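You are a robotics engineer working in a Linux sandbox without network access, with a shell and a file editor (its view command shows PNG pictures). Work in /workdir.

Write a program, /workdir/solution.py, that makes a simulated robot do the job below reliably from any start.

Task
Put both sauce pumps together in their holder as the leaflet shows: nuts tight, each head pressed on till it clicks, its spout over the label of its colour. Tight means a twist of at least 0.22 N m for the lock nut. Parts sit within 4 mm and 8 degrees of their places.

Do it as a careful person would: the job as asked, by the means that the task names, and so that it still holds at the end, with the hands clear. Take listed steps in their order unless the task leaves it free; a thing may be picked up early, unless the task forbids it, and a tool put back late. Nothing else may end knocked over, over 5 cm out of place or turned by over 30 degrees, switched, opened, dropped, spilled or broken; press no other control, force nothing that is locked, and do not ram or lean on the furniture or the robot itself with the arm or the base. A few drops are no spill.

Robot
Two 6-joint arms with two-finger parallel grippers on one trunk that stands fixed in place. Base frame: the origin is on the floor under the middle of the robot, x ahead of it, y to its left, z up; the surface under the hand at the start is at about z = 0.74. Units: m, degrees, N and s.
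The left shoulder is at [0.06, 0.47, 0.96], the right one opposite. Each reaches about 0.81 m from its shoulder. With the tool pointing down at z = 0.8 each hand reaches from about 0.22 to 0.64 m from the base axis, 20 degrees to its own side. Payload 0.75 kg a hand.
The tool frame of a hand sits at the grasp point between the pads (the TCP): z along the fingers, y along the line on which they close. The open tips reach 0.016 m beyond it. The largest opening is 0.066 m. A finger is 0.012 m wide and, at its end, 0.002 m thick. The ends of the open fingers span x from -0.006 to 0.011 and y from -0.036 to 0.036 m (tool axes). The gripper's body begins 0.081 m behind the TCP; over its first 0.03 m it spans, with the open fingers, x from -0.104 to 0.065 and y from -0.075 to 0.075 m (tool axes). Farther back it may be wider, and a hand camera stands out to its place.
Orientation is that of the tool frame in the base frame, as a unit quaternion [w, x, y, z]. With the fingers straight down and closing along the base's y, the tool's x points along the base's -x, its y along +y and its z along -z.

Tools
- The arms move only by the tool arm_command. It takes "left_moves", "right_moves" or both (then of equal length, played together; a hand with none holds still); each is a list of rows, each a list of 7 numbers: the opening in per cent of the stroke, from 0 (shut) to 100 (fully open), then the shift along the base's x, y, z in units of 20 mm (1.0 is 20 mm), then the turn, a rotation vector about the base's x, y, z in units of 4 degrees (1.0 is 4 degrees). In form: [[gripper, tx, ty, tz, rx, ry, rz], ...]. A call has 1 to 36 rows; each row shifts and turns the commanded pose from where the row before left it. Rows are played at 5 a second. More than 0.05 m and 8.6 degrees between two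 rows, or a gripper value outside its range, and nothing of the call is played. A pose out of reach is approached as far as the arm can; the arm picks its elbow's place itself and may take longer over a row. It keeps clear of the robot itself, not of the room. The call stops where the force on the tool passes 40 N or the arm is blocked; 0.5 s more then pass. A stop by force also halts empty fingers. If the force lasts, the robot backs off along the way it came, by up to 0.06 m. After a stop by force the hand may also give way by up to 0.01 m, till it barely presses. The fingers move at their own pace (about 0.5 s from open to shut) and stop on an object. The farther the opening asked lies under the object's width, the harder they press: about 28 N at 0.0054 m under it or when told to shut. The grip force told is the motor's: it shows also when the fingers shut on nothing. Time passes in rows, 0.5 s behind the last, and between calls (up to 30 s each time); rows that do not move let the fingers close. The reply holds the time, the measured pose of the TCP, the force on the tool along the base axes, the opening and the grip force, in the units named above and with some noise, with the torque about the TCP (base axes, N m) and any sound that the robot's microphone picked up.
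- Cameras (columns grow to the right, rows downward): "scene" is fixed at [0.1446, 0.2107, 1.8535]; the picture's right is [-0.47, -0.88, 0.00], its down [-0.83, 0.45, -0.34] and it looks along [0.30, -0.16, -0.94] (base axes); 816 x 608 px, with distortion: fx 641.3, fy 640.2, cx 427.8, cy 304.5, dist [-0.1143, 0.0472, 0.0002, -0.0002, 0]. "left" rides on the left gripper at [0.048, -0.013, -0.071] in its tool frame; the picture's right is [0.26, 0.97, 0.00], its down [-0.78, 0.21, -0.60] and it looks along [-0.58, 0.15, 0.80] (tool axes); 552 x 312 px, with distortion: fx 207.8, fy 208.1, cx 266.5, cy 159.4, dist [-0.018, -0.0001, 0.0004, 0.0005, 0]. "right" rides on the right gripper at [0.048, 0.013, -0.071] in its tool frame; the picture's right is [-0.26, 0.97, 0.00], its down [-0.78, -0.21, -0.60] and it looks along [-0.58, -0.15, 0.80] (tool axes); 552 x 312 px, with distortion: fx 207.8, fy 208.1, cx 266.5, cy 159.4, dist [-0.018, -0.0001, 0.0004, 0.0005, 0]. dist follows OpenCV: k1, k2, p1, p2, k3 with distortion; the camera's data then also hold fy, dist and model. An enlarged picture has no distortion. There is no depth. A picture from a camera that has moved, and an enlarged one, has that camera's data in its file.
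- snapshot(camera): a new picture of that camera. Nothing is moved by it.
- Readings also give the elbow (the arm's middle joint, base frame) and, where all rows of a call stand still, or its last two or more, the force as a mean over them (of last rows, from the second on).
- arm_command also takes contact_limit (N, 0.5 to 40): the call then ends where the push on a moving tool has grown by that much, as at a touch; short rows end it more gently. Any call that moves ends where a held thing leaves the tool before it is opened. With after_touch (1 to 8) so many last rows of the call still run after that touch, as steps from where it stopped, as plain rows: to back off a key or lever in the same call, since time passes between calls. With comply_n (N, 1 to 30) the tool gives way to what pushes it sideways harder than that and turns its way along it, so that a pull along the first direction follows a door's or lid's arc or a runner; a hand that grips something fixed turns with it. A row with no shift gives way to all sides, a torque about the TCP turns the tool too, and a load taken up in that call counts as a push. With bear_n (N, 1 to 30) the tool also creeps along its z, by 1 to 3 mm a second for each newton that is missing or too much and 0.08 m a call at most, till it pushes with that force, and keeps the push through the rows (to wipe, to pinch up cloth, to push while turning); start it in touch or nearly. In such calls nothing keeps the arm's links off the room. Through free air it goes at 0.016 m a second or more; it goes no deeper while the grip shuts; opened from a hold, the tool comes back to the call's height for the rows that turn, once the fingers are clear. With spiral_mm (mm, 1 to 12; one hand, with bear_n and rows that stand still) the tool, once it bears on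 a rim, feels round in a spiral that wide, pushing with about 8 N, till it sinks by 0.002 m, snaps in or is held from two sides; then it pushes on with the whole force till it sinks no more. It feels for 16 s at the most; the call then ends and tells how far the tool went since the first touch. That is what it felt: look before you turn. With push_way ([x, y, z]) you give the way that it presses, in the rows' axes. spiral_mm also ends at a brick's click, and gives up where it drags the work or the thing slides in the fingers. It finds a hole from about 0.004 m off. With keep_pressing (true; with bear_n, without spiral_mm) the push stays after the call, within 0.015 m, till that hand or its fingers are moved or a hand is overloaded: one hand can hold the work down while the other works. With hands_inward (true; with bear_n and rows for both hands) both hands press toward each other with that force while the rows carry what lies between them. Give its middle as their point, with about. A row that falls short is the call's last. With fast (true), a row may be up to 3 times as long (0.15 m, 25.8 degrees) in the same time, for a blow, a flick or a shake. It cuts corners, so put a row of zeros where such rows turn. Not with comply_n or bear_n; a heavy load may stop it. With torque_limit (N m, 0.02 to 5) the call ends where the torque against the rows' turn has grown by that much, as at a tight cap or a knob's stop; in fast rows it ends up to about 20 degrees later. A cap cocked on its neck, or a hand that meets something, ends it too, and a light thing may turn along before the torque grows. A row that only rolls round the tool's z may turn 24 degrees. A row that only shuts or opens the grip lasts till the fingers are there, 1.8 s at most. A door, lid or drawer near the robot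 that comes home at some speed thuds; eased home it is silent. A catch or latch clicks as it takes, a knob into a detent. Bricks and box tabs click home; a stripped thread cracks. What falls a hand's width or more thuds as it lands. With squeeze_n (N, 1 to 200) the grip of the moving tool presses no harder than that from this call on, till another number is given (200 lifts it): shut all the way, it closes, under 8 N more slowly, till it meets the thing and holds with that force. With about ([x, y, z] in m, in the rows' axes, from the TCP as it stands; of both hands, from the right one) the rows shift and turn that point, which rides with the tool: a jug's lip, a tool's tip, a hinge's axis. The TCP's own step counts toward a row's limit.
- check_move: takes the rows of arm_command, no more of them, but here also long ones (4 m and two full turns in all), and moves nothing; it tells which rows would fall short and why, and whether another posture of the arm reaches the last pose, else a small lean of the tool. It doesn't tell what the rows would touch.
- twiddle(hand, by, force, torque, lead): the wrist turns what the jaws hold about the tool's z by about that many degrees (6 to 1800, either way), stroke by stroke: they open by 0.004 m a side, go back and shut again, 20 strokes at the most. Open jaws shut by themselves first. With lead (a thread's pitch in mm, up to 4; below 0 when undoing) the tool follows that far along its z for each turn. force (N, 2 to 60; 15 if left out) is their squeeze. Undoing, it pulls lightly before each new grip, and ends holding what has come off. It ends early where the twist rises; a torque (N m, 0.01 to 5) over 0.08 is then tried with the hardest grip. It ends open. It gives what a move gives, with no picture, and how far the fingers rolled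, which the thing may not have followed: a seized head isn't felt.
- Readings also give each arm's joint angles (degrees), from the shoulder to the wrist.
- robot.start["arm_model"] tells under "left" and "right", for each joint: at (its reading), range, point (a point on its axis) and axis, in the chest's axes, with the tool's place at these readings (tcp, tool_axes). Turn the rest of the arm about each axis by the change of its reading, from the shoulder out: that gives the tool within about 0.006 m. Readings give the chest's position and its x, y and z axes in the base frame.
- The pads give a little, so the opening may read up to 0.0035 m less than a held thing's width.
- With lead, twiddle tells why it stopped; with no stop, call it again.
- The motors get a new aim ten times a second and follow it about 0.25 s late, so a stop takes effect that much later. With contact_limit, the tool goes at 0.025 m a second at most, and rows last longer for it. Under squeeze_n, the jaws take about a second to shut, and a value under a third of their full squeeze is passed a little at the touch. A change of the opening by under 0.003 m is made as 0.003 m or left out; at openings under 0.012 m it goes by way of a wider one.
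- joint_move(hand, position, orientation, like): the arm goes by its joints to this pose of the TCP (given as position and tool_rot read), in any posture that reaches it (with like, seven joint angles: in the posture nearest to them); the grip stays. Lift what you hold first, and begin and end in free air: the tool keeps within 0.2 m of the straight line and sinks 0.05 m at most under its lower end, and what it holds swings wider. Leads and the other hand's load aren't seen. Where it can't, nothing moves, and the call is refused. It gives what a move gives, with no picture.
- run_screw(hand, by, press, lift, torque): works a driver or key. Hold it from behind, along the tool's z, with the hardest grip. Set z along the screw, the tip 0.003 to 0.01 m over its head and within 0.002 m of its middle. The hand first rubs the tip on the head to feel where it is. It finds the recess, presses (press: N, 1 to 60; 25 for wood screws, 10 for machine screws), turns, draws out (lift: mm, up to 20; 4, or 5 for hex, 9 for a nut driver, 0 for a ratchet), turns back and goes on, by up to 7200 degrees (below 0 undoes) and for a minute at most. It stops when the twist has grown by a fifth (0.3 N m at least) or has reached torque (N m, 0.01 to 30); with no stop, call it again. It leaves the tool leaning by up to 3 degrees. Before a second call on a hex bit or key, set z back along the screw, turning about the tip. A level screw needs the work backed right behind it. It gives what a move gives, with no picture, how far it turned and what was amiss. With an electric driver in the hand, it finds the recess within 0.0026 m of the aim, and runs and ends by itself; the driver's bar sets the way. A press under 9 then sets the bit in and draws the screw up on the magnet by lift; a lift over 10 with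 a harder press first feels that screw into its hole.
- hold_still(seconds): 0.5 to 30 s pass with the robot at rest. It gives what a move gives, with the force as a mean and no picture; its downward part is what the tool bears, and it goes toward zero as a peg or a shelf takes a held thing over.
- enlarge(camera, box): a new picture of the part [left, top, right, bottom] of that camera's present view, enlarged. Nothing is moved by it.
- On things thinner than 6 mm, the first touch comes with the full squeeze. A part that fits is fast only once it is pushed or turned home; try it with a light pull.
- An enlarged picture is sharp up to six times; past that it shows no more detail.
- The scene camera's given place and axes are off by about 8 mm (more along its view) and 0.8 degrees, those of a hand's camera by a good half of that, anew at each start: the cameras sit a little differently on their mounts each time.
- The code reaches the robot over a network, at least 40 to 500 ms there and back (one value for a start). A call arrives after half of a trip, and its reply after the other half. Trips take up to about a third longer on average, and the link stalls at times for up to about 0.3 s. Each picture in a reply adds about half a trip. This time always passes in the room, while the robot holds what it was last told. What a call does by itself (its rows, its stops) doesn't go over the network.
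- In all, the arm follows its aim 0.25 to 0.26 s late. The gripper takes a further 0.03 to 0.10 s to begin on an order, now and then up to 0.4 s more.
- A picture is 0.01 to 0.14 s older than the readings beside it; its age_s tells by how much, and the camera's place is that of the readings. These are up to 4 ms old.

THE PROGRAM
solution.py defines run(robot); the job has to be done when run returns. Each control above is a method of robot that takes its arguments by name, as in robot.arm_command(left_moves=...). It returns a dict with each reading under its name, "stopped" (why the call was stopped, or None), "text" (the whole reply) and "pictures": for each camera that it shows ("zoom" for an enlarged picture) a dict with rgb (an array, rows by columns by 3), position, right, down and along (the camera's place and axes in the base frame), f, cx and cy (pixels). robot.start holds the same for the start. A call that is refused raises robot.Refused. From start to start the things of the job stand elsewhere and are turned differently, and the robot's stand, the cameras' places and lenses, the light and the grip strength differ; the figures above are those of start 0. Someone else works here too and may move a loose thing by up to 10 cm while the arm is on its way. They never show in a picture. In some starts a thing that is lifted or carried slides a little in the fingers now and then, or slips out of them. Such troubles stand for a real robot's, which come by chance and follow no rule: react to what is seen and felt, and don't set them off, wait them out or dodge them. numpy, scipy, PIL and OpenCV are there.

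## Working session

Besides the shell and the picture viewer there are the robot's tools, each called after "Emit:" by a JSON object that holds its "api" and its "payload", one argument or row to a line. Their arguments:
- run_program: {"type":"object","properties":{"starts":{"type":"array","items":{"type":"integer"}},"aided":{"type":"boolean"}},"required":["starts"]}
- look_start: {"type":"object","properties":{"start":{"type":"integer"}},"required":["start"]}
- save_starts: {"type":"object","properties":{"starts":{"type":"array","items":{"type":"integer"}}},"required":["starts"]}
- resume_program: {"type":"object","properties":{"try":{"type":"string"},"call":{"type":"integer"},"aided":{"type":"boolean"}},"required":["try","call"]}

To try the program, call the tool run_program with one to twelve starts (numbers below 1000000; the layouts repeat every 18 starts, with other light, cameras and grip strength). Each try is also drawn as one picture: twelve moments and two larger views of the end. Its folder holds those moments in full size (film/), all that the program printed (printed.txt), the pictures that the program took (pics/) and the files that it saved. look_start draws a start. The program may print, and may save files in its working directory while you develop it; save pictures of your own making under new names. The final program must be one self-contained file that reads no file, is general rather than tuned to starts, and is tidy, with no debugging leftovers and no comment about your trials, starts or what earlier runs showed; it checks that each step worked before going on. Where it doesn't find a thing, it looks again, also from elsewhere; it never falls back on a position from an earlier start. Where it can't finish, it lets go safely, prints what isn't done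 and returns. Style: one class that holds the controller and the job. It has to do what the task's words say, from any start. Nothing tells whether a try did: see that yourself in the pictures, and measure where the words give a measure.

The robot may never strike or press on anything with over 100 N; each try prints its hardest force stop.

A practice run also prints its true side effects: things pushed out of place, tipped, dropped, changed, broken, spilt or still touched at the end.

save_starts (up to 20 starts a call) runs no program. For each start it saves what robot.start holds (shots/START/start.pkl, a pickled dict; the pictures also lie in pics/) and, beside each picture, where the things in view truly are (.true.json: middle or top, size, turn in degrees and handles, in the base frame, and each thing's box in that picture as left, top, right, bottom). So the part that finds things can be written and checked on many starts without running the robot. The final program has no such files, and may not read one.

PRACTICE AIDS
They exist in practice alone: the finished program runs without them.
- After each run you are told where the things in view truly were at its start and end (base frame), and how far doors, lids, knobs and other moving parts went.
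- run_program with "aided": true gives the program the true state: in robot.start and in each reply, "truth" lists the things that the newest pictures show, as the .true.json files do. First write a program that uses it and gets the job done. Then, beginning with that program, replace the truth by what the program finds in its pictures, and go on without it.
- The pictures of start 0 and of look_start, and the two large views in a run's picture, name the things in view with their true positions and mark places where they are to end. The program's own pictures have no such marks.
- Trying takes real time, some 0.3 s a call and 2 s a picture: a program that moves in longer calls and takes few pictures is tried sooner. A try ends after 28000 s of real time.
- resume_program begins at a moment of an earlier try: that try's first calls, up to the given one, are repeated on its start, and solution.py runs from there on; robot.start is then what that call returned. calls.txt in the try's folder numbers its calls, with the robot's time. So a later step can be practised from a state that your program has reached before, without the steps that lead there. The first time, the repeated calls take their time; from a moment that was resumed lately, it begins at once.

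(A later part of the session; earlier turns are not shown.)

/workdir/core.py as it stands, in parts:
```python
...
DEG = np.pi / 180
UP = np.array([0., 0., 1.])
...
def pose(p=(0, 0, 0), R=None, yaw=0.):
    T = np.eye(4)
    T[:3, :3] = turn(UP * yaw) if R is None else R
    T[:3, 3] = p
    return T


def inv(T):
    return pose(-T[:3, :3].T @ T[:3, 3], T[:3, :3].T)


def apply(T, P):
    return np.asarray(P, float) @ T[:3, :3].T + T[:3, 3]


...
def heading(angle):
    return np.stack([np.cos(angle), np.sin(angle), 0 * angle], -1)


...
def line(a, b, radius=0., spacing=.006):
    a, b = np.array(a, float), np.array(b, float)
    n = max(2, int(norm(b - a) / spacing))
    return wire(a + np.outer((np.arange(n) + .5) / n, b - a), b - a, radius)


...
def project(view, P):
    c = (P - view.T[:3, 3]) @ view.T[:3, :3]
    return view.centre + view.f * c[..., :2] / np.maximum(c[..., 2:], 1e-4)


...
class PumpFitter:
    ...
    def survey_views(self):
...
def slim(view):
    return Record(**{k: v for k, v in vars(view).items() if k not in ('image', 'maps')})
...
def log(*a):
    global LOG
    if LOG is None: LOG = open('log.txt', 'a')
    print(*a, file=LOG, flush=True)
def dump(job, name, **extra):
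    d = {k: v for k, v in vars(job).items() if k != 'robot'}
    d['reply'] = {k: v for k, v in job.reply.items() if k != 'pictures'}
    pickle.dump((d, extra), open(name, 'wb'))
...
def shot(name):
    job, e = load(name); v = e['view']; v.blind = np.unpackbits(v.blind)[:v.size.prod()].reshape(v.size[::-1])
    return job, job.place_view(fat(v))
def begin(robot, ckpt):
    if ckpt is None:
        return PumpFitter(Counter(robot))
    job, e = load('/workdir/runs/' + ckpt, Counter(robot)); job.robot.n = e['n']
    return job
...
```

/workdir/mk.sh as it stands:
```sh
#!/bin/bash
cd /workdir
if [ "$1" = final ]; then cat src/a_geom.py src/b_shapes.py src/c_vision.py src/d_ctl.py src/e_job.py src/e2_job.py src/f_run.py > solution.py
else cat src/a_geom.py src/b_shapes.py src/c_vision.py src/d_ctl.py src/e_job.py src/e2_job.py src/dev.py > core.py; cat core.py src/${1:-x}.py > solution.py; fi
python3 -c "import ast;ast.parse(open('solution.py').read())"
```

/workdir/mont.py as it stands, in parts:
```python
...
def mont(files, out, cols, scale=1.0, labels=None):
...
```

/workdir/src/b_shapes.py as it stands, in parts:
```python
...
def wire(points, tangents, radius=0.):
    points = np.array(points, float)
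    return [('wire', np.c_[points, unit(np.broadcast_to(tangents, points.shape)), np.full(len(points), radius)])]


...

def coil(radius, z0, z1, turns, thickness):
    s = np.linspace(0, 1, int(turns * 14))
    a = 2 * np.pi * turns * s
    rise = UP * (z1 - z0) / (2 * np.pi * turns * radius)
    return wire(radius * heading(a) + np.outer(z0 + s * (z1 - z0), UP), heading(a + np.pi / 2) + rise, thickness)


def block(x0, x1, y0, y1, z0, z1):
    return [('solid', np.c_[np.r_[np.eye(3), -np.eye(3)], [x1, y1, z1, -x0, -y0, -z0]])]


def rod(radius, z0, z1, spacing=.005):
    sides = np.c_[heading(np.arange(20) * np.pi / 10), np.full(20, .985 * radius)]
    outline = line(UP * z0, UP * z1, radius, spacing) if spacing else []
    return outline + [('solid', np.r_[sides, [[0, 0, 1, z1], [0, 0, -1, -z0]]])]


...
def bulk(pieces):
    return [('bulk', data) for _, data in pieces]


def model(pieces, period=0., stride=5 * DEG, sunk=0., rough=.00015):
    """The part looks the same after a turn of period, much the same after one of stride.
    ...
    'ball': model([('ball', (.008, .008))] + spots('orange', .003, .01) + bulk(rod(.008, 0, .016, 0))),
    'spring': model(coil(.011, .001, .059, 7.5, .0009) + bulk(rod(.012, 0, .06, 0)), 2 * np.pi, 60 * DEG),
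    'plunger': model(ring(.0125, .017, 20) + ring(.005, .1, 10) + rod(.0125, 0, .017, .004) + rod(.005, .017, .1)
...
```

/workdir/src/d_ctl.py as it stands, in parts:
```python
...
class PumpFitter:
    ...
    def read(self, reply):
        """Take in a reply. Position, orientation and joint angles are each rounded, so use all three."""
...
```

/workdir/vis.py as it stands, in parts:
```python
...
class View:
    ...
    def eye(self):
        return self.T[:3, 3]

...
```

```bash
cd /workdir && cat src/e_job.py src/e2_job.py src/dev.py src/x.py; cat m.sh dims.py
```

```text
    # ------------------------------------------------------------ finding the things

    def parking(self, arm):
        return aimed((.33, .40 * arm.side, 1.04), 0, 10 * DEG)

    def survey_views(self):
        views = []
        for arm in (self.left, self.right):
            self.glide(arm, self.parking(arm))
        for arm in (self.left, self.right):
            self.find_mount(arm)
            for x, y, z, yaw, tilt in SURVEY:
                self.glide(arm, aimed((x, y * arm.side, z), -yaw * DEG * arm.side, tilt * DEG))
                views.append(self.photograph(arm))
            self.glide(arm, self.parking(arm))
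        return views

    def study(self, views, things, first=None):
        """Fit the things in pictures taken earlier. Gives the supports, picture by picture."""
        if first is not None:
            views = sorted(views, key=lambda view: (view.arm is not first.arm, norm(view.q - first.q)))
        supports = []
        for view in views:
            self.forget_stray(view.arm)
            supports.append([self.sight(view, thing) for thing in things])
            self.forget_stray(view.arm)
        return np.array(supports)

    def find_holder(self, views):
        holder = self.holder = self.new_thing('holder', np.eye(4))
        central = [view for view in views if shows(view, project(view, np.array([.45, .03, .8])), 30)] or views
        guesses = [(merit, T, view) for view in central[:6]
                   for merit, T in scan([view], holder.shape, (.33, .60, -.12, .17), TABLE, (), .006, 4.)[:1]]
        before, results = self.remember(), []
        for _, T, view in sorted(guesses, key=lambda guess: -guess[0])[:4]:
            for yaw in (0, np.pi):
                self.recall(before)
                self.suppose(holder, T @ pose(yaw=yaw), .02, .0005, .001, 5 * DEG)
                total = self.study(views, [holder], view).sum()
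                front = matched([self.place_view(v) for v in views], DRIP_TRAY, holder.T, others=self.bodies(), unseen=.4)
                results.append((total + 5 * front[0], self.remember()))
                log('holder', total, front, holder.T[:3, 3] * 1000, bearing(holder.T[:, 0]) / DEG)
        self.recall(max(results, key=lambda result: result[0])[1])

    def find_parts(self, kind, count, views):
        big = kind in ('jar', 'cover')
        views = [self.place_view(view) for view in views if view.arm is (self.left if big else self.right)]
        area = (.24, .68, .14, .58) if big else (.24, .68, -.60, -.12)
        found = []
        for merit, T in scan(views, MODELS[kind], area, TRAY, self.bodies(), .004 if big else .002, 2.5 if big else 1.5):
            if len(found) < count and clearance(apply(T, [[0, 0, .006], [0, 0, .014]]), self.bodies()) > .01:
                found.append(self.new_thing(kind, T))
                T[2, 3] = floor_under(views, T, MODELS[kind])
                self.suppose(found[-1], T, .004, .0004, .2 * DEG, MODELS[kind].stride if MODELS[kind].period else 0)
                log(kind, merit, self.study(views, found[-1:]).T, found[-1].T[:3, 3] * 1000)
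        return found

    def survey(self):
        views = self.survey_views()
        self.find_holder(views)
        self.parts = {kind: self.find_parts(kind, 1 if 'head' in kind else 2, views) for kind in
                      ('jar', 'cover', 'barrel', 'nut', 'ball', 'collar', 'red head', 'yellow head', 'plunger', 'spring')}
        return views

    # ------------------------------------------------------------ ways through the room

    def radial(self, arm, point):
        return bearing(point - arm.points[1])

    def room(self, arm, G, width=None, but=()):
        """How near the hand at G, with what it holds, comes to anything."""
        points = [hand_points(arm.opening if width is None else width)]
        if arm.load is not None:
            points.append(apply(arm.load.T, shape_points(arm.load.shape)))
        return clearance(apply(G, np.concatenate(points)), self.bodies([*but, arm.load]))

    def strain(self, arm, G):
        """A cost that grows as G nears the end of the arm's reach or twists its wrist."""
        far = stretch(arm, G)
        twist = wrap(bearing(G[:3, 1]) - np.pi / 2 - self.radial(arm, G[:3, 3]))
        return (max(far - .56, 0) / .03) ** 2 + 100 * (far > REACH) + (twist / (60 * DEG)) ** 2 + (twist / (85 * DEG)) ** 8

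    def within_reach(self, arm, G):
        way = apply(G, [0, 0, -.2]) - arm.points[1]
        return pose(-unit(way * [1, 1, 0]) * 1.1 * max(norm(way) - REACH, 0)) @ G

    def travel(self, arm, G, **options):
        """Go to G, over whatever is in the way."""
        F = self.tool(arm)
        ends = [F, G]
        for z in np.arange(min(F[2, 3], G[2, 3]), 1.13, .015):
            ends = [self.within_reach(arm, raised(T, max(z - T[2, 3], 0))) for T in (F, G)]
            n = 2 + int(norm(gap(G, F) * [1, 1, 1, .2, .2, .2]) / .02)
            if all(self.room(arm, between(*ends, s)) > min(.025, .1 * n * min(s, 1 - s) * .2) for s in np.arange(1, n) / n):
                break
        stations = [T for T, near in zip(ends, (F, G)) if norm(gap(T, near)) > .002]
        self.glide(arm, *stations, G, **options)

    def settle_at(self, arm, goal, tolerance, height=.005, tries=5, tip=np.eye(4)):
        """Bring the tool to goal() till its point tip is off by less than tolerance, or twice that in height."""
        for attempt in range(tries):
            miss = gap(goal() @ tip, self.tool(arm) @ tip)
            if max(norm(miss[:2]), abs(miss[2]) / 2, norm(miss[3:]) * .05) < tolerance:
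                return True
            self.approach(arm, goal(), height, trust=.9 if norm(miss[:3]) > .002 else .6)
        return False

    def set_grip(self, arm, opening, **options):
        arm.opening = opening
        self.play(arm, [], **options)

    # ------------------------------------------------------------ looking at the work

    def look(self, arm, things, points=None, margin=.012):
        """Take a picture of the things and fit them. Gives their supports."""
        if points is None:
            points = np.concatenate([apply(self.where(thing), shape_points(thing.shape)) for thing in things])
        view = self.photograph(arm, (points[:, None] + margin * np.r_[np.eye(3), -np.eye(3)]).reshape(-1, 3))
        supports = []
        for thing in things:
            before = self.where(thing)
            supports.append(self.sight(view, thing, SLIDE if thing.arm is arm else STILL if thing.arm else NUDGE))
            log('   look', self.robot.n, arm.name, thing.kind, '%.2f' % supports[-1], gap(self.where(thing), before) * S, self.last_fit and 'n%d s%.1f' % (self.last_fit.count, self.last_fit.surprise))
        save(self, view)
        return supports

    def watch(self, arm, point, across):
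        """Have the arm's camera look at point, as nearly at right angles to the bearing across as may be."""
        def cost(G):
            eye = (G @ arm.mount)[:3, 3]
            rays = point + np.outer(np.linspace(.15, .6, 10), eye - point)
            blocked = max(.03 - clearance(rays + UP * .005, self.bodies([self.other(arm).load])), 0) / .01
            return (self.strain(arm, G) + 4 * np.cos(bearing(point - eye) - across) ** 2 + blocked
                    + 100 * (self.room(arm, G, .066) < .025))
        poses = []
        for yaw in self.radial(arm, point) + np.arange(-50, 51, 10) * DEG:
            for rise in (15 * DEG, 25 * DEG, 35 * DEG):
                G = aimed(point, yaw, 55 * DEG - rise)
                poses.append((raised(pose(-.3 * np.cos(rise) * heading(yaw)) @ G, .3 * np.sin(rise))
                              @ pose(-arm.mount[:3, 3]), rise))
        G = min(poses, key=lambda item: cost(item[0]) + item[1])[0]
        if norm(gap(G, self.tool(arm)) * [1, 1, 1, .2, .2, .2]) > .02:
            arm.opening = .066
            self.travel(arm, G)

    # ------------------------------------------------------------ taking and setting in

    def holds(self, arm, part):
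        """Tool poses, in the part's frame, at which it may be taken, each with a cost."""
        way = WAYS[part.kind]
        tilts = np.array(way.tilts) * DEG
        if part.kind == 'jar':
            return [(pose(yaw=k * np.pi / 2) @ aimed((0, side * .0443, way.height), 0, tilt, way.depth), abs(tilt - tilts[0]) * 3)
                    for k in range(4) for side in (-1, 1) for tilt in tilts]
        return [(aimed(UP * way.height, yaw, tilt, way.depth) @ pose((-.002, 0, 0)), abs(tilt - tilts[0]) * 3)
                for yaw in np.arange(0, 360, 15) * DEG for tilt in tilts]

    def seat(self, kind, pump):
        """Where the part's frame is as it just meets its seat."""
        way = WAYS[kind]
        if kind == 'jar':
            return self.holder.T @ pose((pump.x, 0, way.mouth))
        return pump.parts[way.on].T @ pose(UP * way.mouth)

    def turns(self, kind):
        return np.arange(0, 2 * np.pi, np.pi / 2 if kind in ('jar', 'cover') else 10 * DEG)

    def placing(self, arm, part, pump, hold):
        """The best turn about the seat's axis for setting the part in with that hold, and its cost."""
        way, seat, options = WAYS[part.kind], self.seat(part.kind, pump), []
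        for yaw in self.turns(part.kind):
            G = seat @ pose(yaw=yaw) @ hold
            cost = max(self.strain(arm, raised(G, .012)), self.strain(arm, raised(G, -way.travel)))
            if cost < 20:
                others = self.bodies([part, *pump.parts.values(), self.holder])
                gap_left = clearance(apply(raised(G, -way.travel), hand_points(way.gape)), others)
                cost += (max(.02 - gap_left, 0) / .006) ** 2
            options.append((cost, yaw))
        return min(options)

    def choose_hold(self, arm, part, pump):
        way, options = WAYS[part.kind], []
        for hold, cost in self.holds(arm, part):
            G = part.T @ hold
            cost += max(self.strain(arm, G), self.strain(arm, raised(G, .06)))
            if cost < 20:
                gap_left = min(self.room(arm, raised(G, up), way.gape, [part]) for up in (0, .03))
                options.append((cost + (max(.015 - gap_left, 0) / .005) ** 2, hold))
        options = sorted(options, key=lambda option: option[0])[:30]
        cost, hold = min(((cost + self.placing(arm, part, pump, hold)[0], hold) for cost, hold in options), key=lambda option: option[0])
        log('  hold cost %.1f tilt %.0f' % (cost, 180 - lean(hold) / DEG))
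        return hold

    def pick(self, arm, part, pump):
        way = WAYS[part.kind]
        hold = self.choose_hold(arm, part, pump)
        arm.opening = way.gape
        self.travel(arm, raised(part.T @ hold, .04))
        self.loosen(part, .002, 0, 0, 2 * DEG)
        self.look(arm, [part])
        self.glide(arm, raised(part.T @ hold, .02), raised(part.T @ hold, .008))
        self.look(arm, [part])
        self.settle_at(arm, lambda: part.T @ hold, way.grasp)
        log('  at grasp', gap(self.tool(arm), part.T @ hold) * S)
        self.set_grip(arm, 0, rest=3, squeeze_n=way.squeeze)
        log('  shut', arm.width, self.reply[arm.name + '_finger_force'], gap(self.tool(arm), part.T @ hold) * S)
        T = part.T
        part.arm, arm.load = arm, part
        self.suppose(part, T, .0015, .001, 2 * DEG, 2 * DEG)
        self.glide(arm, raised(self.tool(arm), .03), pace=.015)
        log('  lifted', arm.width)
        self.look(arm, [part])

    def joint_points(self, part, pump):
        """Points that a picture of the part over its seat has to hold."""
        radius = .06 if part.kind in ('jar', 'cover') else .022
        rim = apply(self.seat(part.kind, pump), spots('', radius, -.025)[0][1])
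        return np.r_[apply(self.where(part), shape_points(part.shape)), rim]

    def base_of(self, kind, pump):
        return self.holder if kind == 'jar' else pump.parts[WAYS[kind].on]

    def bring(self, arm, part, pump):
        """Carry the held part over its seat. Gives the tool pose as a function of its height over it."""
        yaw = self.placing(arm, part, pump, inv(part.T))[1]

        def goal(height):
            seat = self.seat(part.kind, pump)
            return pose(seat[:3, 3] + UP * height, yaw=bearing(seat[:, 0]) + yaw) @ inv(part.T)
        self.watch(self.other(arm), self.seat(part.kind, pump)[:3, 3] + UP * .01, bearing(goal(0)[:3, 1]) - np.pi / 2)
        self.travel(arm, goal(.018))
        return goal

    def line_up(self, arm, part, pump, goal, above=.005):
        way, helper, base = WAYS[part.kind], self.other(arm), self.base_of(part.kind, pump)
        self.loosen(base, .0007, .0001, .05 * DEG, .3 * DEG)
        for attempt in range(3):
            self.loosen(part, .0005, .0007, .5 * DEG, .5 * DEG)
            known = goal(0)
            self.look(arm, [part, base], self.joint_points(part, pump))
            self.look(helper, [base, part], self.joint_points(part, pump))
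            change = gap(goal(0) @ part.T, known @ part.T)
            log('  off', gap(self.tool(arm) @ part.T, goal(above) @ part.T) * S, 'change', change * S)
            self.settle_at(arm, lambda: goal(above), way.fit, tip=part.T)
            if norm(change[:3]) < 2.5 * way.fit:
                break

    def let_go(self, arm, part, pump, T):
        self.set_grip(arm, WAYS[part.kind].gape, rest=3)
        part.arm, arm.load, part.seated = None, None, True
        self.suppose(part, T, .0015, .002, .5 * DEG, 1.5 * DEG)
        pump.parts[part.kind] = part

    def set_in(self, arm, part, pump):
        way, helper, base = WAYS[part.kind], self.other(arm), self.base_of(part.kind, pump)
        goal = self.bring(arm, part, pump)
        for attempt in range(3):
            self.line_up(arm, part, pump, goal)
            log('  lined', gap(self.tool(arm) @ part.T, goal(.005) @ part.T) * S)
            if not way.travel:
                break
            self.approach(arm, goal(-.009), .013, trust=0)
            log('  entered', gap(self.tool(arm) @ part.T, goal(0) @ part.T) * S, self.reply[arm.name + '_force'])
            self.loosen(part, .0007, .001, 1 * DEG, .5 * DEG)
            self.look(helper, [part], self.joint_points(part, pump))
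            depth = gap(self.where(part), self.seat(part.kind, pump))
            log('  depth', depth * S)
            if depth[2] < -.0035:
                break
            self.glide(arm, goal(.012))
        if way.travel:
            self.glide(arm, goal(-way.travel), pace=.015, trust=0)
            log('  down', gap(self.tool(arm) @ part.T, goal(-way.travel) @ part.T) * S, self.reply[arm.name + '_force'])
            self.look(helper, [part], self.joint_points(part, pump))
        self.let_go(arm, part, pump, raised(goal(0) @ part.T, -way.rest))
        log('  text', [l for l in self.reply['text'].split('\n') if 'ound' in l or 'hear' in l], [k for k in self.reply if 'ound' in k])
        self.glide(arm, raised(self.tool(arm), .04))
        for eye in (helper, arm):
            self.look(eye, [base, part], self.joint_points(part, pump))
        log('  seated', gap(part.T, self.seat(part.kind, pump)) * S)

    def prepare(self):
        self.survey()
        self.pumps = [Record(x=x, colour=colour, parts={}) for x, colour in ((-.06, 'red'), (.06, 'yellow'))]
        self.pumps.sort(key=lambda pump: -norm(apply(self.holder.T, (pump.x, 0, 0)) - self.right.points[1]))

    def fit_part(self, kind, pump):
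        arm = self.left if kind in ('jar', 'cover') else self.right
        part = min((p for p in self.parts[kind] if not p.seated), key=lambda p: norm(p.T[:2, 3] - arm.points[1][:2]))
        if norm(self.tool(self.other(arm))[:2, 3] - self.holder.T[:2, 3]) < .2:
            self.travel(self.other(arm), self.parking(self.other(arm)))
        self.pick(arm, part, pump)
        self.set_in(arm, part, pump)


def way(on, mouth, travel, rest, height, depth, gape, squeeze, grasp, fit, tilts=(25, 20, 30, 35, 40)):
    return Record(**locals())


SLIDE = (.003, .005, 4 * DEG, 3 * DEG)
STILL = (.0005, .0005, 1 * DEG, .5 * DEG)
NUDGE = (.002, .0005, .3 * DEG, 2 * DEG)
WAYS = {
    'jar': way('holder', .095, .083, .083, .102, .004, .02, 200, .0015, .0015, (20, 10, 30, 40)),
    'cover': way('jar', .11, .011, .009, .023, .01, .06, 200, .0012, .001),
    'barrel': way('cover', .031, .11, .117, .1215, .008, .056, 200, .0012, .001),
    'ball': way('barrel', .126, 0, .11, .008, .0145, .03, 10, .0006, .0012, (0,)),
    'spring': way('barrel', .126, .036, .1, .05, .008, .04, 8, .001, .001),
    'plunger': way('barrel', .126, .04, .045, .085, .006, .026, 200, .001, .001),
}


import pickle, os, time, sys, traceback
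np.set_printoptions(precision=2, suppress=True, linewidth=200)
class Counter:
    def __init__(s, robot):
        s._r = robot; s.n = 0; s.start = robot.start; s.Refused = robot.Refused; s.truth = robot.start.get('truth')
    def __getattr__(s, k):
        f = getattr(s._r, k)
        def g(**kw):
            s.n += 1
            r = f(**kw)
            if r.get('truth') is not None: s.truth = r['truth']
            return r
        return g
def slim(view):
    return Record(**{k: v for k, v in vars(view).items() if k not in ('image', 'maps')})
def fat(view):
    view.image = view.rgb.astype(np.float32); view.maps = {}; return view
LOG = None
def log(*a):
    global LOG
    if LOG is None: LOG = open('log.txt', 'a')
    print(*a, file=LOG, flush=True)
def dump(job, name, **extra):
    d = {k: v for k, v in vars(job).items() if k != 'robot'}
    d['reply'] = {k: v for k, v in job.reply.items() if k != 'pictures'}
    pickle.dump((d, extra), open(name, 'wb'))
def load(name, robot=None):
    d, extra = pickle.load(open(name, 'rb'))
    job = PumpFitter.__new__(PumpFitter); vars(job).update(d); job.robot = robot
    for t in job.things: t.shape = MODELS[t.kind]
    return job, extra
def drawn(job, view, things=None, scale=2, flip=True):
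    job.place_view(view)
    im = cv2.resize(view.rgb, None, fx=scale, fy=scale, interpolation=cv2.INTER_CUBIC)
    for t in (job.things if things is None else things):
        P, D = edges(t.shape, job.where(t), view.T[:3, 3], job.bodies([t]))
        if not len(P): continue
        uv = project(view, P); n = across(view, P, D); ok = shows(view, uv, 0)
        for p, m in zip((uv[ok] + .5) * scale - .5, n[ok]):
            d = np.array([-m[1], m[0]]) * 1.2
            cv2.line(im, tuple(np.round((p - d) * 16).astype(int)), tuple(np.round((p + d) * 16).astype(int)), (255, 0, 255), 1, cv2.LINE_AA, 4)
    return im[::-1, ::-1].copy() if flip else im
S = np.array([1e3, 1e3, 1e3, 57.3, 57.3, 57.3])
def save(job, view):
    os.makedirs('o', exist_ok=True)
    cv2.imwrite('o/%03d.jpg' % job.robot.n, drawn(job, view, scale=1.5)[:, :, ::-1], [1, 92])
    v = slim(view); v.blind = np.packbits(v.blind)
    dump(job, 'o/%03d.pkl' % job.robot.n, view=v)
def shot(name):
    job, e = load(name); v = e['view']; v.blind = np.unpackbits(v.blind)[:v.size.prod()].reshape(v.size[::-1])
    return job, job.place_view(fat(v))
def begin(robot, ckpt):
    if ckpt is None:
        return PumpFitter(Counter(robot))
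    job, e = load('/workdir/runs/' + ckpt, Counter(robot)); job.robot.n = e['n']
    return job
def mark(job, name):
    dump(job, name + '.pkl', n=job.robot.n); log('== mark', name, 'call', job.robot.n, 't %.0f' % job.reply['t'], time.strftime('%H:%M:%S'))
def truth(job, *names):
    for t in job.robot.truth or []:
        if not names or any(n in t['name'] for n in names): log('   truth', t['name'], t['centre'], t['yaw'], t['tilt'], t['foot_top_z'])
def run(robot):
    job = begin(robot, '019_start0/barrel1.pkl'); arm = job.right
    try:
        for a in (job.left, job.right): job.reset(a.offset_slot, (.3 * DEG) ** 2, 1.)
        for pump in job.pumps:
            for k, z in (('jar', .752), ('cover', .853), ('barrel', .768)):
                p = pump.parts[k]; job.suppose(p, pose((*p.T[:2, 3], z), yaw=bearing(p.T[:, 0])), .001, .0003, .2 * DEG, 1 * DEG)
        for t, P in zip(job.parts['spring'], ((.461, -.1965), (.4605, -.262))):
            job.suppose(t, pose((*P, .745)), .003, .0003, .2 * DEG, 1)
        for t, yaws in zip(job.parts['spring'], ((0, 50), (-10, 40))):
            for yaw in yaws:
                G = aimed(t.T[:3, 3] + UP * .12 - heading(np.array(yaw * DEG)) * .04, yaw * DEG, 15 * DEG)
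                job.travel(arm, G)
                save(job, job.photograph(arm, apply(t.T, t.shape.wires[:, :3] * 1.5 - UP * .01))); log('spring', job.robot.n)
        for kind in ('ball',):
            for i, pump in enumerate(job.pumps):
                job.fit_part(kind, pump); truth(job, kind); mark(job, kind + str(i))
    except Exception:
        log(traceback.format_exc())
#!/bin/bash
# m.sh run cols scale n n n...
r=$(ls -d /workdir/runs/$1* | head -1); c=$2; s=$3; shift 3
f=""; for n in "$@"; do f="$f $r/o/$(printf %03d $n).jpg"; done
python3 /workdir/mont.py /workdir/v/a.png $c $s $f
from core import *
from mont import mont
def fit_dims(build, p0, sig, items, widths=(6,4,3,2,1.5,1,1), vs=(.0015,.002), floor=-1., ps=None):
    """items: list of (view, group); p0 dict; groups: dict name->T. Fits dims, group x,y,yaw and per-view shifts."""
    keys=list(p0); groups={}
    for v,g,T in items: groups.setdefault(g,T)
    gn=list(groups); n=len(keys)+6*len(gn)+6*len(items)
    ps=ps or [.004,.004,.0003,.002,.002,.3]
    s=np.r_[[sig.get(k,.002) for k in keys], np.tile(ps,len(gn)), np.tile([vs[0]]*3+[vs[1]]*3,len(items))]
    x=np.zeros(n)
    def get(x,k):
        sh=build(**{a:p0[a]+x[i] for i,a in enumerate(keys)})
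        v,g,_=items[k]; o=len(keys)+6*gn.index(g); T=groups[g]@small(x[o:o+6]); o=len(keys)+6*len(gn)+6*k
        T=about(T[:3,3],x[o:o+6])@T
        P,D=outline(sh,apply(inv(T),v.T[:3,3]))
        return sh,T,apply(T,P),D@T[:3,:3].T,P[:,2]>=floor
    for w in widths:
      for rep in range(2):
        H=np.diag(1/s**2); b=-x/s**2; res=[]
        for k,(v,g,_) in enumerate(items):
            sh,T,P,D,up=get(x,k); keep=up&unhidden(P,v.T[:3,3],[(sh,T)])&shows(v,project(v,P))
            if keep.sum()<5: continue
            uv=project(v,P[keep]); nn=across(v,P[keep],D[keep]); J=np.zeros((keep.sum(),n))
            o1=len(keys)+6*gn.index(g); o2=len(keys)+6*len(gn)+6*k
            for i in [*range(len(keys)),*range(o1,o1+6),*range(o2,o2+6)]:
                y=x.copy(); y[i]+=1e-6; P2=get(y,k)[2]
                if len(P2)==len(P): J[:,i]=((project(v,P2[keep])-uv)*nn).sum(1)/1e-6
            off,wt=crossings(v,uv,nn,np.ceil(2.5*w+1))
            ww=wt*np.exp(-.5*(off/w)**2); ww/=ww.sum(1,keepdims=True)+.12
            H+=J.T*ww.sum(1)@J/w**2*.5; b+=J.T@(ww*off).sum(1)/w**2*.5; res.append(ww.sum(1).mean())
        x+=np.linalg.solve(H,b)
    sd=np.sqrt(np.diag(np.linalg.inv(H)))
    print({a:'%.2f±%.2f'%((p0[a]+x[i])*1e3,sd[i]*1e3) for i,a in enumerate(keys)},np.round(res,2))
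    for i,g in enumerate(gn): T=groups[g]@small(x[len(keys)+6*i:][:6]); print(g,T[:3,3]*1e3,bearing(T[:,0])/DEG, lean(T)/DEG)
    ims=[]
    for k,(v,g,_) in enumerate(items):
        sh,T,P,D,up=get(x,k); keep=up&unhidden(P,v.T[:3,3],[(sh,T)]); uv=project(v,P[keep])
        lo=np.clip(uv.min(0)-15,0,v.size-1).astype(int); hi=np.clip(uv.max(0)+15,0,v.size).astype(int)
        if (hi-lo).min()<8: continue
        sc=min(440/(hi-lo).max(),6); im=cv2.resize(v.rgb[lo[1]:hi[1],lo[0]:hi[0]],None,fx=sc,fy=sc,interpolation=cv2.INTER_CUBIC)
        for p in (uv-lo+.5)*sc-.5: cv2.circle(im,tuple(np.round(p*16).astype(int)),14,(0,255,255),-1,cv2.LINE_AA,4)
        ims.append(im[::-1,::-1].copy())
    return ims
def seg(a,b,r,n): 
    a,b=np.array(a,float),np.array(b,float); return wire(a+np.outer((np.arange(n)+.5)/n,b-a),b-a,r)
```

View /workdir/start0/pics/000_scene.png

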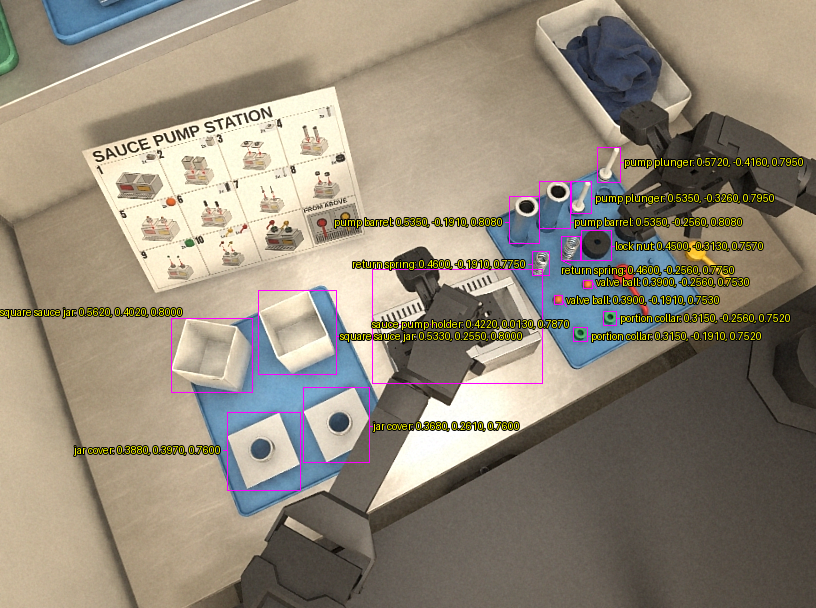

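```bash
cd /workdir && cat t2.py mont.py && python3 - <<'E'
from core import *
from mont import mont
ims=[]
for n in (247,249,251,253):
    job,v=shot('runs/020_start0/o/%d.pkl'%n)
    ims.append(v.rgb[::-1,::-1].copy())
    print(v.size, v.f, v.T[:3,3])
im=np.concatenate([np.concatenate(ims[:2],1),np.concatenate(ims[2:],1)],0)
cv2.imwrite('v/a.png',im[:,:,::-1])
E
```

```text
from dims import *
items=[]
for n,i in ((247,0),(249,0),(251,1),(253,1)):
    job,v=shot('runs/020_start0/o/%03d.pkl'%n); items.append((v,str(i),job.parts['spring'][i].T))
def sp(R,z0,z1,e,r,n=9,k=1.):
    s=np.arange(n*14+1)/14; a=2*np.pi*s
    z=np.interp(s,[0,k,n-k,n],[z0,z0+e,z1-e,z1]); P=R*heading(a)+np.outer(z,UP)
    return model(wire(P,np.gradient(P,axis=0),r))
best=[]
g=np.arange(-.001,.0051,.0005); sf=np.stack(np.meshgrid(g,g,[-.001,0,.001]),-1).reshape(-1,3)
for n in (8,9,10):
  for k in (.5,.75,1.):
    for e in (.001,.002,.003,.004):
        sh=sp(.011,.001,.059,e,.001,n,k)
        m=[matched([v],sh,pose(T[:3,3],yaw=-np.pi/2),sf,(),1.5) for v,_,T in items]
        best.append((sum(x.max() for x in m),n,k,e,[sf[x.argmax()]*1e3 for x in m]))
best.sort(key=lambda b:-b[0])
for b in best[:4]: print(b)
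_,n,k,e,sh=best[0]
items=[(v,str(j),pose(T[:3,3]+s/1e3,yaw=-np.pi/2)) for j,((v,g,T),s) in enumerate(zip(items,sh))]
ims=fit_dims(lambda **a: sp(n=n,k=k,**a),dict(R=.011,z0=.001,z1=.059,e=e,r=.001),dict(r=.00002),items,widths=(2,1.5,1,1),ps=[.002,.002,.0003,.002,.002,.05])
mont(ims,'v/a.png',4)
import sys, numpy as np
from PIL import Image, ImageDraw
def mont(files, out, cols, scale=1.0, labels=None):
    ims=[Image.open(f).convert('RGB') if isinstance(f,str) else Image.fromarray(f) for f in files]
    ims=[i.resize((int(i.width*scale),int(i.height*scale)),Image.LANCZOS) if scale!=1 else i for i in ims]
    w=max(i.width for i in ims); h=max(i.height for i in ims)
    rows=(len(ims)+cols-1)//cols
    M=Image.new('RGB',(w*cols,h*rows))
    d=ImageDraw.Draw(M)
    for k,i in enumerate(ims):
        M.paste(i,((k%cols)*w,(k//cols)*h))
        l = labels[k] if labels else (files[k][-32:] if isinstance(files[k],str) else str(k))
        d.text(((k%cols)*w+3,(k//cols)*h+3),l,fill=(255,255,0))
    M.save(out)
if __name__=='__main__':
    mont(sys.argv[4:],sys.argv[1],int(sys.argv[2]),float(sys.argv[3]))
[552 315] 689.8 [ 0.36 -0.19  0.92]
[552 315] 669.6 [ 0.39 -0.26  0.91]
[552 315] 681.5 [ 0.37 -0.24  0.91]
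[552 315] 682.2 [ 0.38 -0.32  0.91]
```

View /workdir/v/a.png

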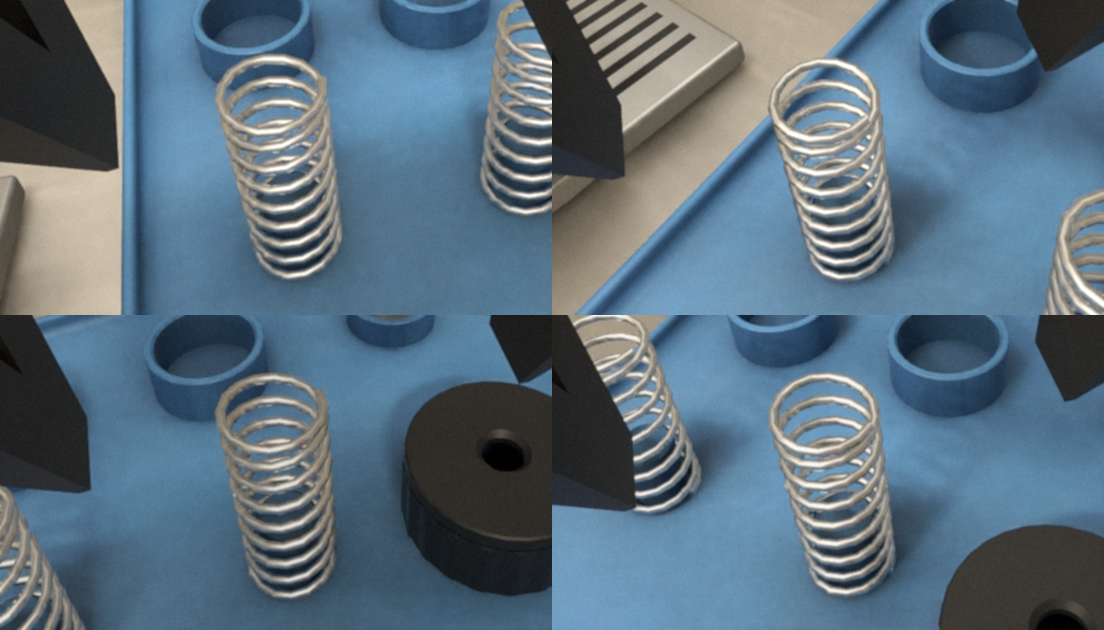

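```bash
cd /workdir && python3 - <<'E'
from core import *
ims=[]
for n,(x0,y0) in ((247,(200,45)),(253,(205,48))):
    job,v=shot('runs/020_start0/o/%d.pkl'%n)
    im=v.rgb[::-1,::-1].copy()[y0:y0+245,x0:x0+155]
    ims.append(cv2.resize(im,None,fx=3.5,fy=3.5,interpolation=cv2.INTER_CUBIC))
cv2.imwrite('v/a.png',np.concatenate(ims,1)[:,:,::-1])
E
```

```text
(no output)
```

View /workdir/v/a.png

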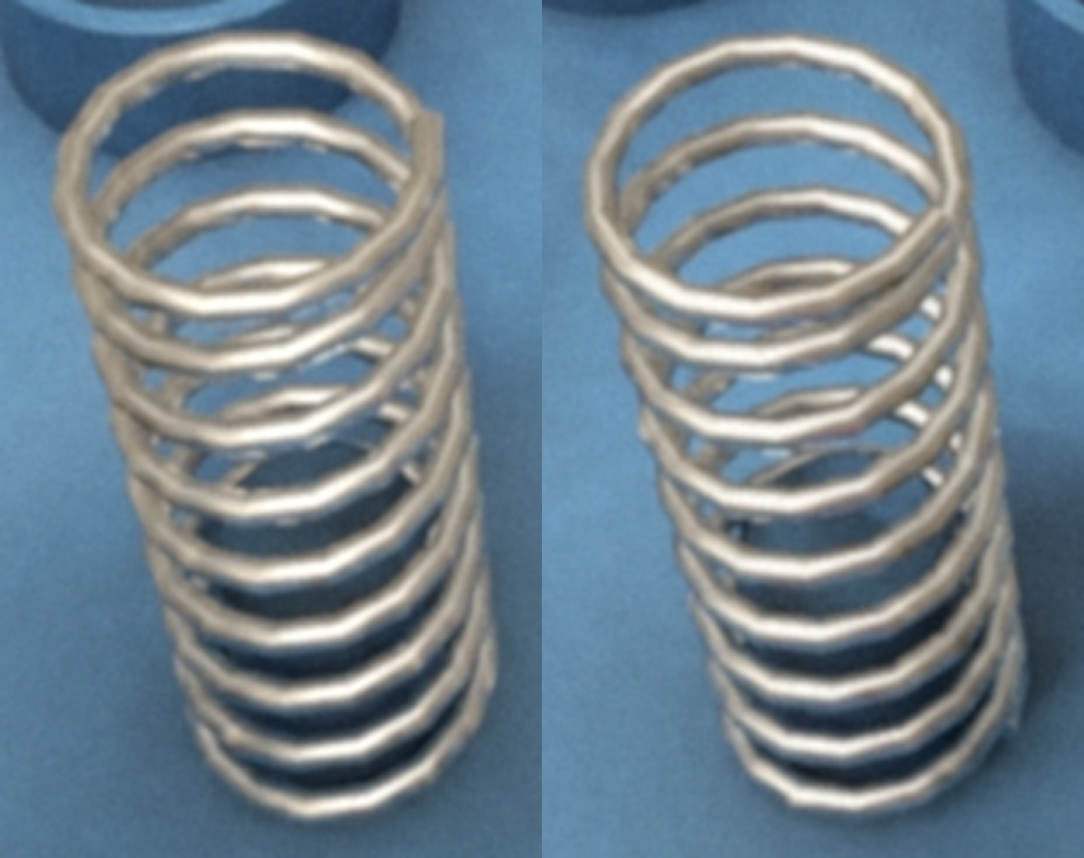

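```bash
cd /workdir && cat > t2.py <<'E'
from core import *
from mont import mont
from scipy.optimize import least_squares
from scipy.ndimage import map_coordinates, gaussian_filter
items=[]
for n,i in ((247,0),(249,0),(251,1),(253,1)):
    job,v=shot('runs/020_start0/o/%03d.pkl'%n)
    im=v.image; g=(im[...,0]-im[...,2]+20)/ (im.sum(2)/3+20)
    m=np.clip((g+.25)/.35,0,1)
    items.append((v,job.parts['spring'][i].T,m))
def helix(R,zs,n):
    s=np.arange(int(n*12)+1)/12; a=2*np.pi*s
    return R*heading(a)+np.outer(np.interp(s,np.linspace(0,n,len(zs)),zs),UP)
def render(v,T,P,r):
    Q=apply(T,P); uv=project(v,Q); d=apply(inv(v.T),Q)[:,2]
    im=np.zeros(v.size[::-1]*3,np.uint8); u=((uv+.5)*3-.5)*16
    for a,b,z in zip(u,u[1:],d): cv2.line(im,tuple(a.astype(int)),tuple(b.astype(int)),255,int(round(2*r*v.f/z*3)),cv2.LINE_AA,4)
    return cv2.resize(im,tuple(v.size),interpolation=cv2.INTER_AREA)/255.
def run(n,zs0):
    def unpack(x):
        return helix(x[0],x[1:1+len(zs0)],n),[pose(x[1+len(zs0)+4*k:][:3])@pose(it[1][:3,3],yaw=-np.pi/2+x[1+len(zs0)+4*k+3]*.1/.001) for k,it in enumerate(items)]
    x0=np.r_[.011,zs0,np.tile([.002,.001,0,0],4)]; x=x0.copy()
    sig=np.r_[.0005,[.001]*len(zs0),np.tile([.004,.004,.001,.001],4)]
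    for bl in (6,3,1.5):
        def res(x):
            P,Ts=unpack(x); out=[]
            for (v,_,m),T,box in zip(items,Ts,boxes):
                d=(render(v,T,P,.0011)-m)*box
                out.append(cv2.GaussianBlur(d,(0,0),bl)[::3,::3][box[::3,::3]>0])
            return np.r_[np.concatenate(out),(x-x0)/sig*.15]
        P,Ts=unpack(x); boxes=[cv2.dilate((render(v,T,P,.003)>0).astype(np.uint8),np.ones((11,11))) for (v,_,m),T in zip(items,Ts)]
        for it in range(4):
            r0=res(x); J=np.stack([(res(x+e*2e-4)-r0)/2e-4 for e in np.eye(len(x))],1)
            x=x-np.linalg.lstsq(J,r0,rcond=None)[0]
    print(n,(res(x)**2).sum(),x*1e3)
    P,Ts=unpack(x); ims=[]
    for (v,_,m),T in zip(items,Ts):
        uv=project(v,apply(T,P)); lo=np.clip(uv.min(0)-12,0,v.size).astype(int); hi=np.clip(uv.max(0)+12,0,v.size).astype(int)
        im=cv2.resize(v.rgb[lo[1]:hi[1],lo[0]:hi[0]],None,fx=2.2,fy=2.2,interpolation=cv2.INTER_CUBIC)
        cv2.polylines(im,[(((uv-lo+.5)*2.2-.5)*16).astype(np.int32)],False,(255,0,0),1,cv2.LINE_AA,4); ims.append(im[::-1,::-1].copy())
    return ims
ims=run(9,np.interp(np.arange(19)/2,[0,.75,8.25,9],[.001,.003,.057,.059]))
mont(ims,'v/a.png',4)
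E
time python3 t2.py
```

```text
9 530.3790184315793 [12.04 -6.88 -7.95 -3.01  0.8   4.43  8.97 12.24 16.29 20.22 24.13 27.8  32.22 36.04 39.99 43.91 48.14 51.9  55.98 54.52  8.66  1.01 -3.42 -0.51  4.99  7.18 -2.74  1.8   7.86 -0.22 -2.8   0.29  6.82
  6.56 -3.81  1.26]
real	0m7.664s
user	0m9.397s
sys	0m0.259s
```

View /workdir/v/a.png

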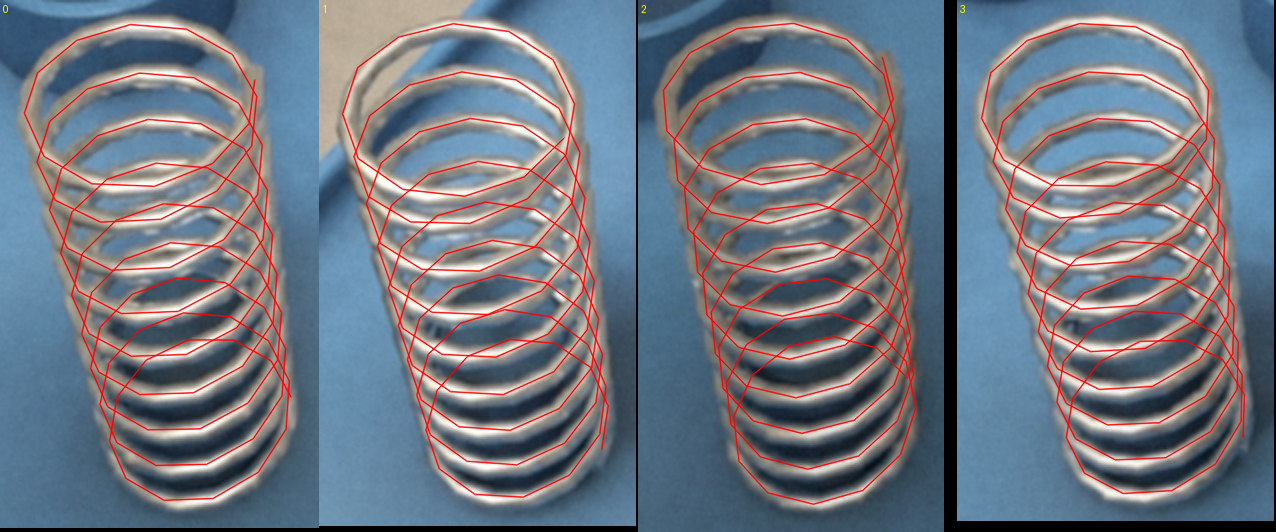

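```bash
cd /workdir && python3 - <<'E'
import re
s=open('src/b_shapes.py').read()
old=s[s.index('def coil('):s.index('def block(')]
new='''def coil(radius, z0, z1, turns, thickness):
    """A spring with half a turn laid flat at each end."""
    s = np.arange(turns * 12 + 1) / 12
    P = radius * heading(2 * np.pi * s) + np.outer(np.interp(s, [.5, turns - .5], [z0, z1]), UP)
    return wire(P, np.gradient(P, axis=0), thickness)


'''
s=s.replace(old,new)
s=s.replace("""model(coil(.011, .001, .059, 7.5, .0009) + bulk(rod(.012, 0, .06, 0)), 2 * np.pi, 60 * DEG)""","""model(coil(.011, .001, .059, 9, .00105) + rod(.0095, 0, .046, 0) + bulk(rod(.012, 0, .06, 0)), 2 * np.pi, 45 * DEG)""")
open('src/b_shapes.py','w').write(s)
E
./mk.sh; cat t1.py; ls runs/020_start0; cat runs/020_start0/printed.txt | tail -5; tail -30 runs/020_start0/log.txt
```

```text
from core import *
from mont import mont
import copy
job,e=load(sys.argv[1])
views=[fat(v) for v in e['views']]
def remember(self):
    return self.doubt.copy(), [(r, {k: copy.copy(v) for k, v in vars(r).items()}) for r in (self.left, self.right, *self.things)]
def recall(self, saved):
    self.doubt = saved[0].copy()
    for r, d in saved[1]: vars(r).update({k: copy.copy(v) for k, v in d.items()})
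h=job.new_thing('holder',np.eye(4))
c=[]
for k in (3,4,5,11,12):
    v=job.place_view(views[k])
    c+=[(m,T,k) for m,T in scan([v],MODELS['holder'],(.33,.60,-.10,.17),TABLE,spacing=.006,blur=4.)[:2]]
c.sort(key=lambda x:-x[0])
s0=remember(job); res=[]
for m,T,k in c[:3]:
  for flip in (0,np.pi):
    recall(job,s0); t=time.time()
    job.suppose(h,T@pose(yaw=flip),.02,.0005,.001,5*DEG)
    order=sorted(range(len(views)),key=lambda i:(views[i].arm is not views[k].arm, norm(views[i].q-views[k].q)))
    sup=np.zeros(len(views))
    for i in order:
        job.forget_stray(views[i].arm); sup[i]=job.sight(views[i],h)
    print(round(m,2),k,'%.1fs'%(time.time()-t),sup,sup.sum().round(2),(h.T[:3,3]*1000).round(1),round(bearing(h.T[:,0])/DEG,1))
    res.append((sup.sum(),remember(job)))
recall(job,max(res,key=lambda r:r[0])[1])
for a in (job.left,job.right): print(a.name,a.offsets/DEG,np.sqrt(np.diag(job.doubt)[a.offset_slot])/DEG, gap(a.mount,a.given_mount)*[1e3,1e3,1e3,57,57,57])
mont([drawn(job,views[i]) for i in (2,3,5,10,11,12)],'v/a.png',2,.8)
dump(job,sys.argv[2],views=[slim(v) for v in views])
ball0.pkl
ball1.pkl
calls.txt
film
film.png
log.txt
o
pics
printed.txt
solution.py
   look 278 left barrel 0.95 [-0.06  0.05  0.02  0.03  0.04 -0.  ] n47 s1.5
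   look 278 left ball 0.00 [0. 0. 0. 0. 0. 0.] None
   look 279 right barrel 0.68 [-0.1  -0.2   0.02 -0.01 -0.    0.  ] n64 s1.7
   look 279 right ball 0.00 [0. 0. 0. 0. 0. 0.] None
  seated [   0.08    0.19 -110.04    0.11   -0.14   10.  ]
   truth valve ball [0.39, -0.191, 0.753] -90.0 0 [0.745, 0.761]
   truth valve ball [0.368, 0.012, 0.843] -7.0 88 [0.831, 0.855]
== mark ball0 call 279 t 680 23:38:20
  hold cost 0.6 tilt 0
   look 281 right ball 1.00 [ 0.18 -0.47 -0.01  0.    0.   -0.  ] n32 s0.4
   look 283 right ball 0.96 [ 0. -0. -0. -0.  0. -0.] n32 s0.1
  at grasp [-0.14 -0.3  -0.34 -0.2  -0.19 -0.16]
  shut 0.0195 7.9 [ 1.24  0.28  0.45 -0.06 -0.32 -0.11]
  lifted 0.0147
   look 288 right ball 0.99 [-2.44  0.28 -1.14 -0.07 -0.6  -0.  ] n20 s2.1
   look 291 right ball 0.81 [-0.2  -0.18 -0.48  0.02 -0.03 -0.  ] n21 s0.9
   look 291 right barrel 0.65 [ 0.1  -0.79  0.06  0.06 -0.06  0.  ] n73 s1.8
   look 292 left barrel 0.81 [0.32 0.4  0.04 0.09 0.12 0.  ] n83 s1.8
   look 292 left ball 0.00 [0. 0. 0. 0. 0. 0.] None
  off [-0.02  3.31  6.07  0.09  1.48  0.34] change [ 0.74 -0.54  0.57 -0.02  0.02  0.  ]
  lined [ 0.4  -0.44 -1.75 -0.11  0.16 -0.41]
  text ['heard: thud'] []
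   look 298 left barrel 0.88 [ 0.06 -0.06 -0.   -0.    0.02  0.  ] n45 s0.9
   look 298 left ball 0.00 [0. 0. 0. 0. 0. 0.] None
   look 299 right barrel 0.81 [-0.06 -0.11  0.02  0.03 -0.05 -0.  ] n79 s1.4
   look 299 right ball 0.00 [0. 0. 0. 0. 0. 0.] None
  seated [   0.07    0.24 -110.02   -0.17   -0.08   30.  ]
   truth valve ball [0.391, -0.045, 0.779] -24.0 10 [0.77, 0.789]
   truth valve ball [0.368, 0.012, 0.843] -7.0 88 [0.831, 0.855]
== mark ball1 call 299 t 730 23:39:21
```

```bash
cd /workdir && cat > src/sv.py <<'E'
def run(robot):
    job = begin(robot, None); log('begin', time.strftime('%H:%M:%S'), os.getpid())
    views = job.survey_views()
    log('end', time.strftime('%H:%M:%S'), job.reply['t'], job.robot.n)
    dump(job, 'views.pkl', views=[slim(v) for v in views], n=job.robot.n, truth=robot.start.get('truth'), truth2=job.robot.truth)
E
./mk.sh sv
```

```text
(no output)
```

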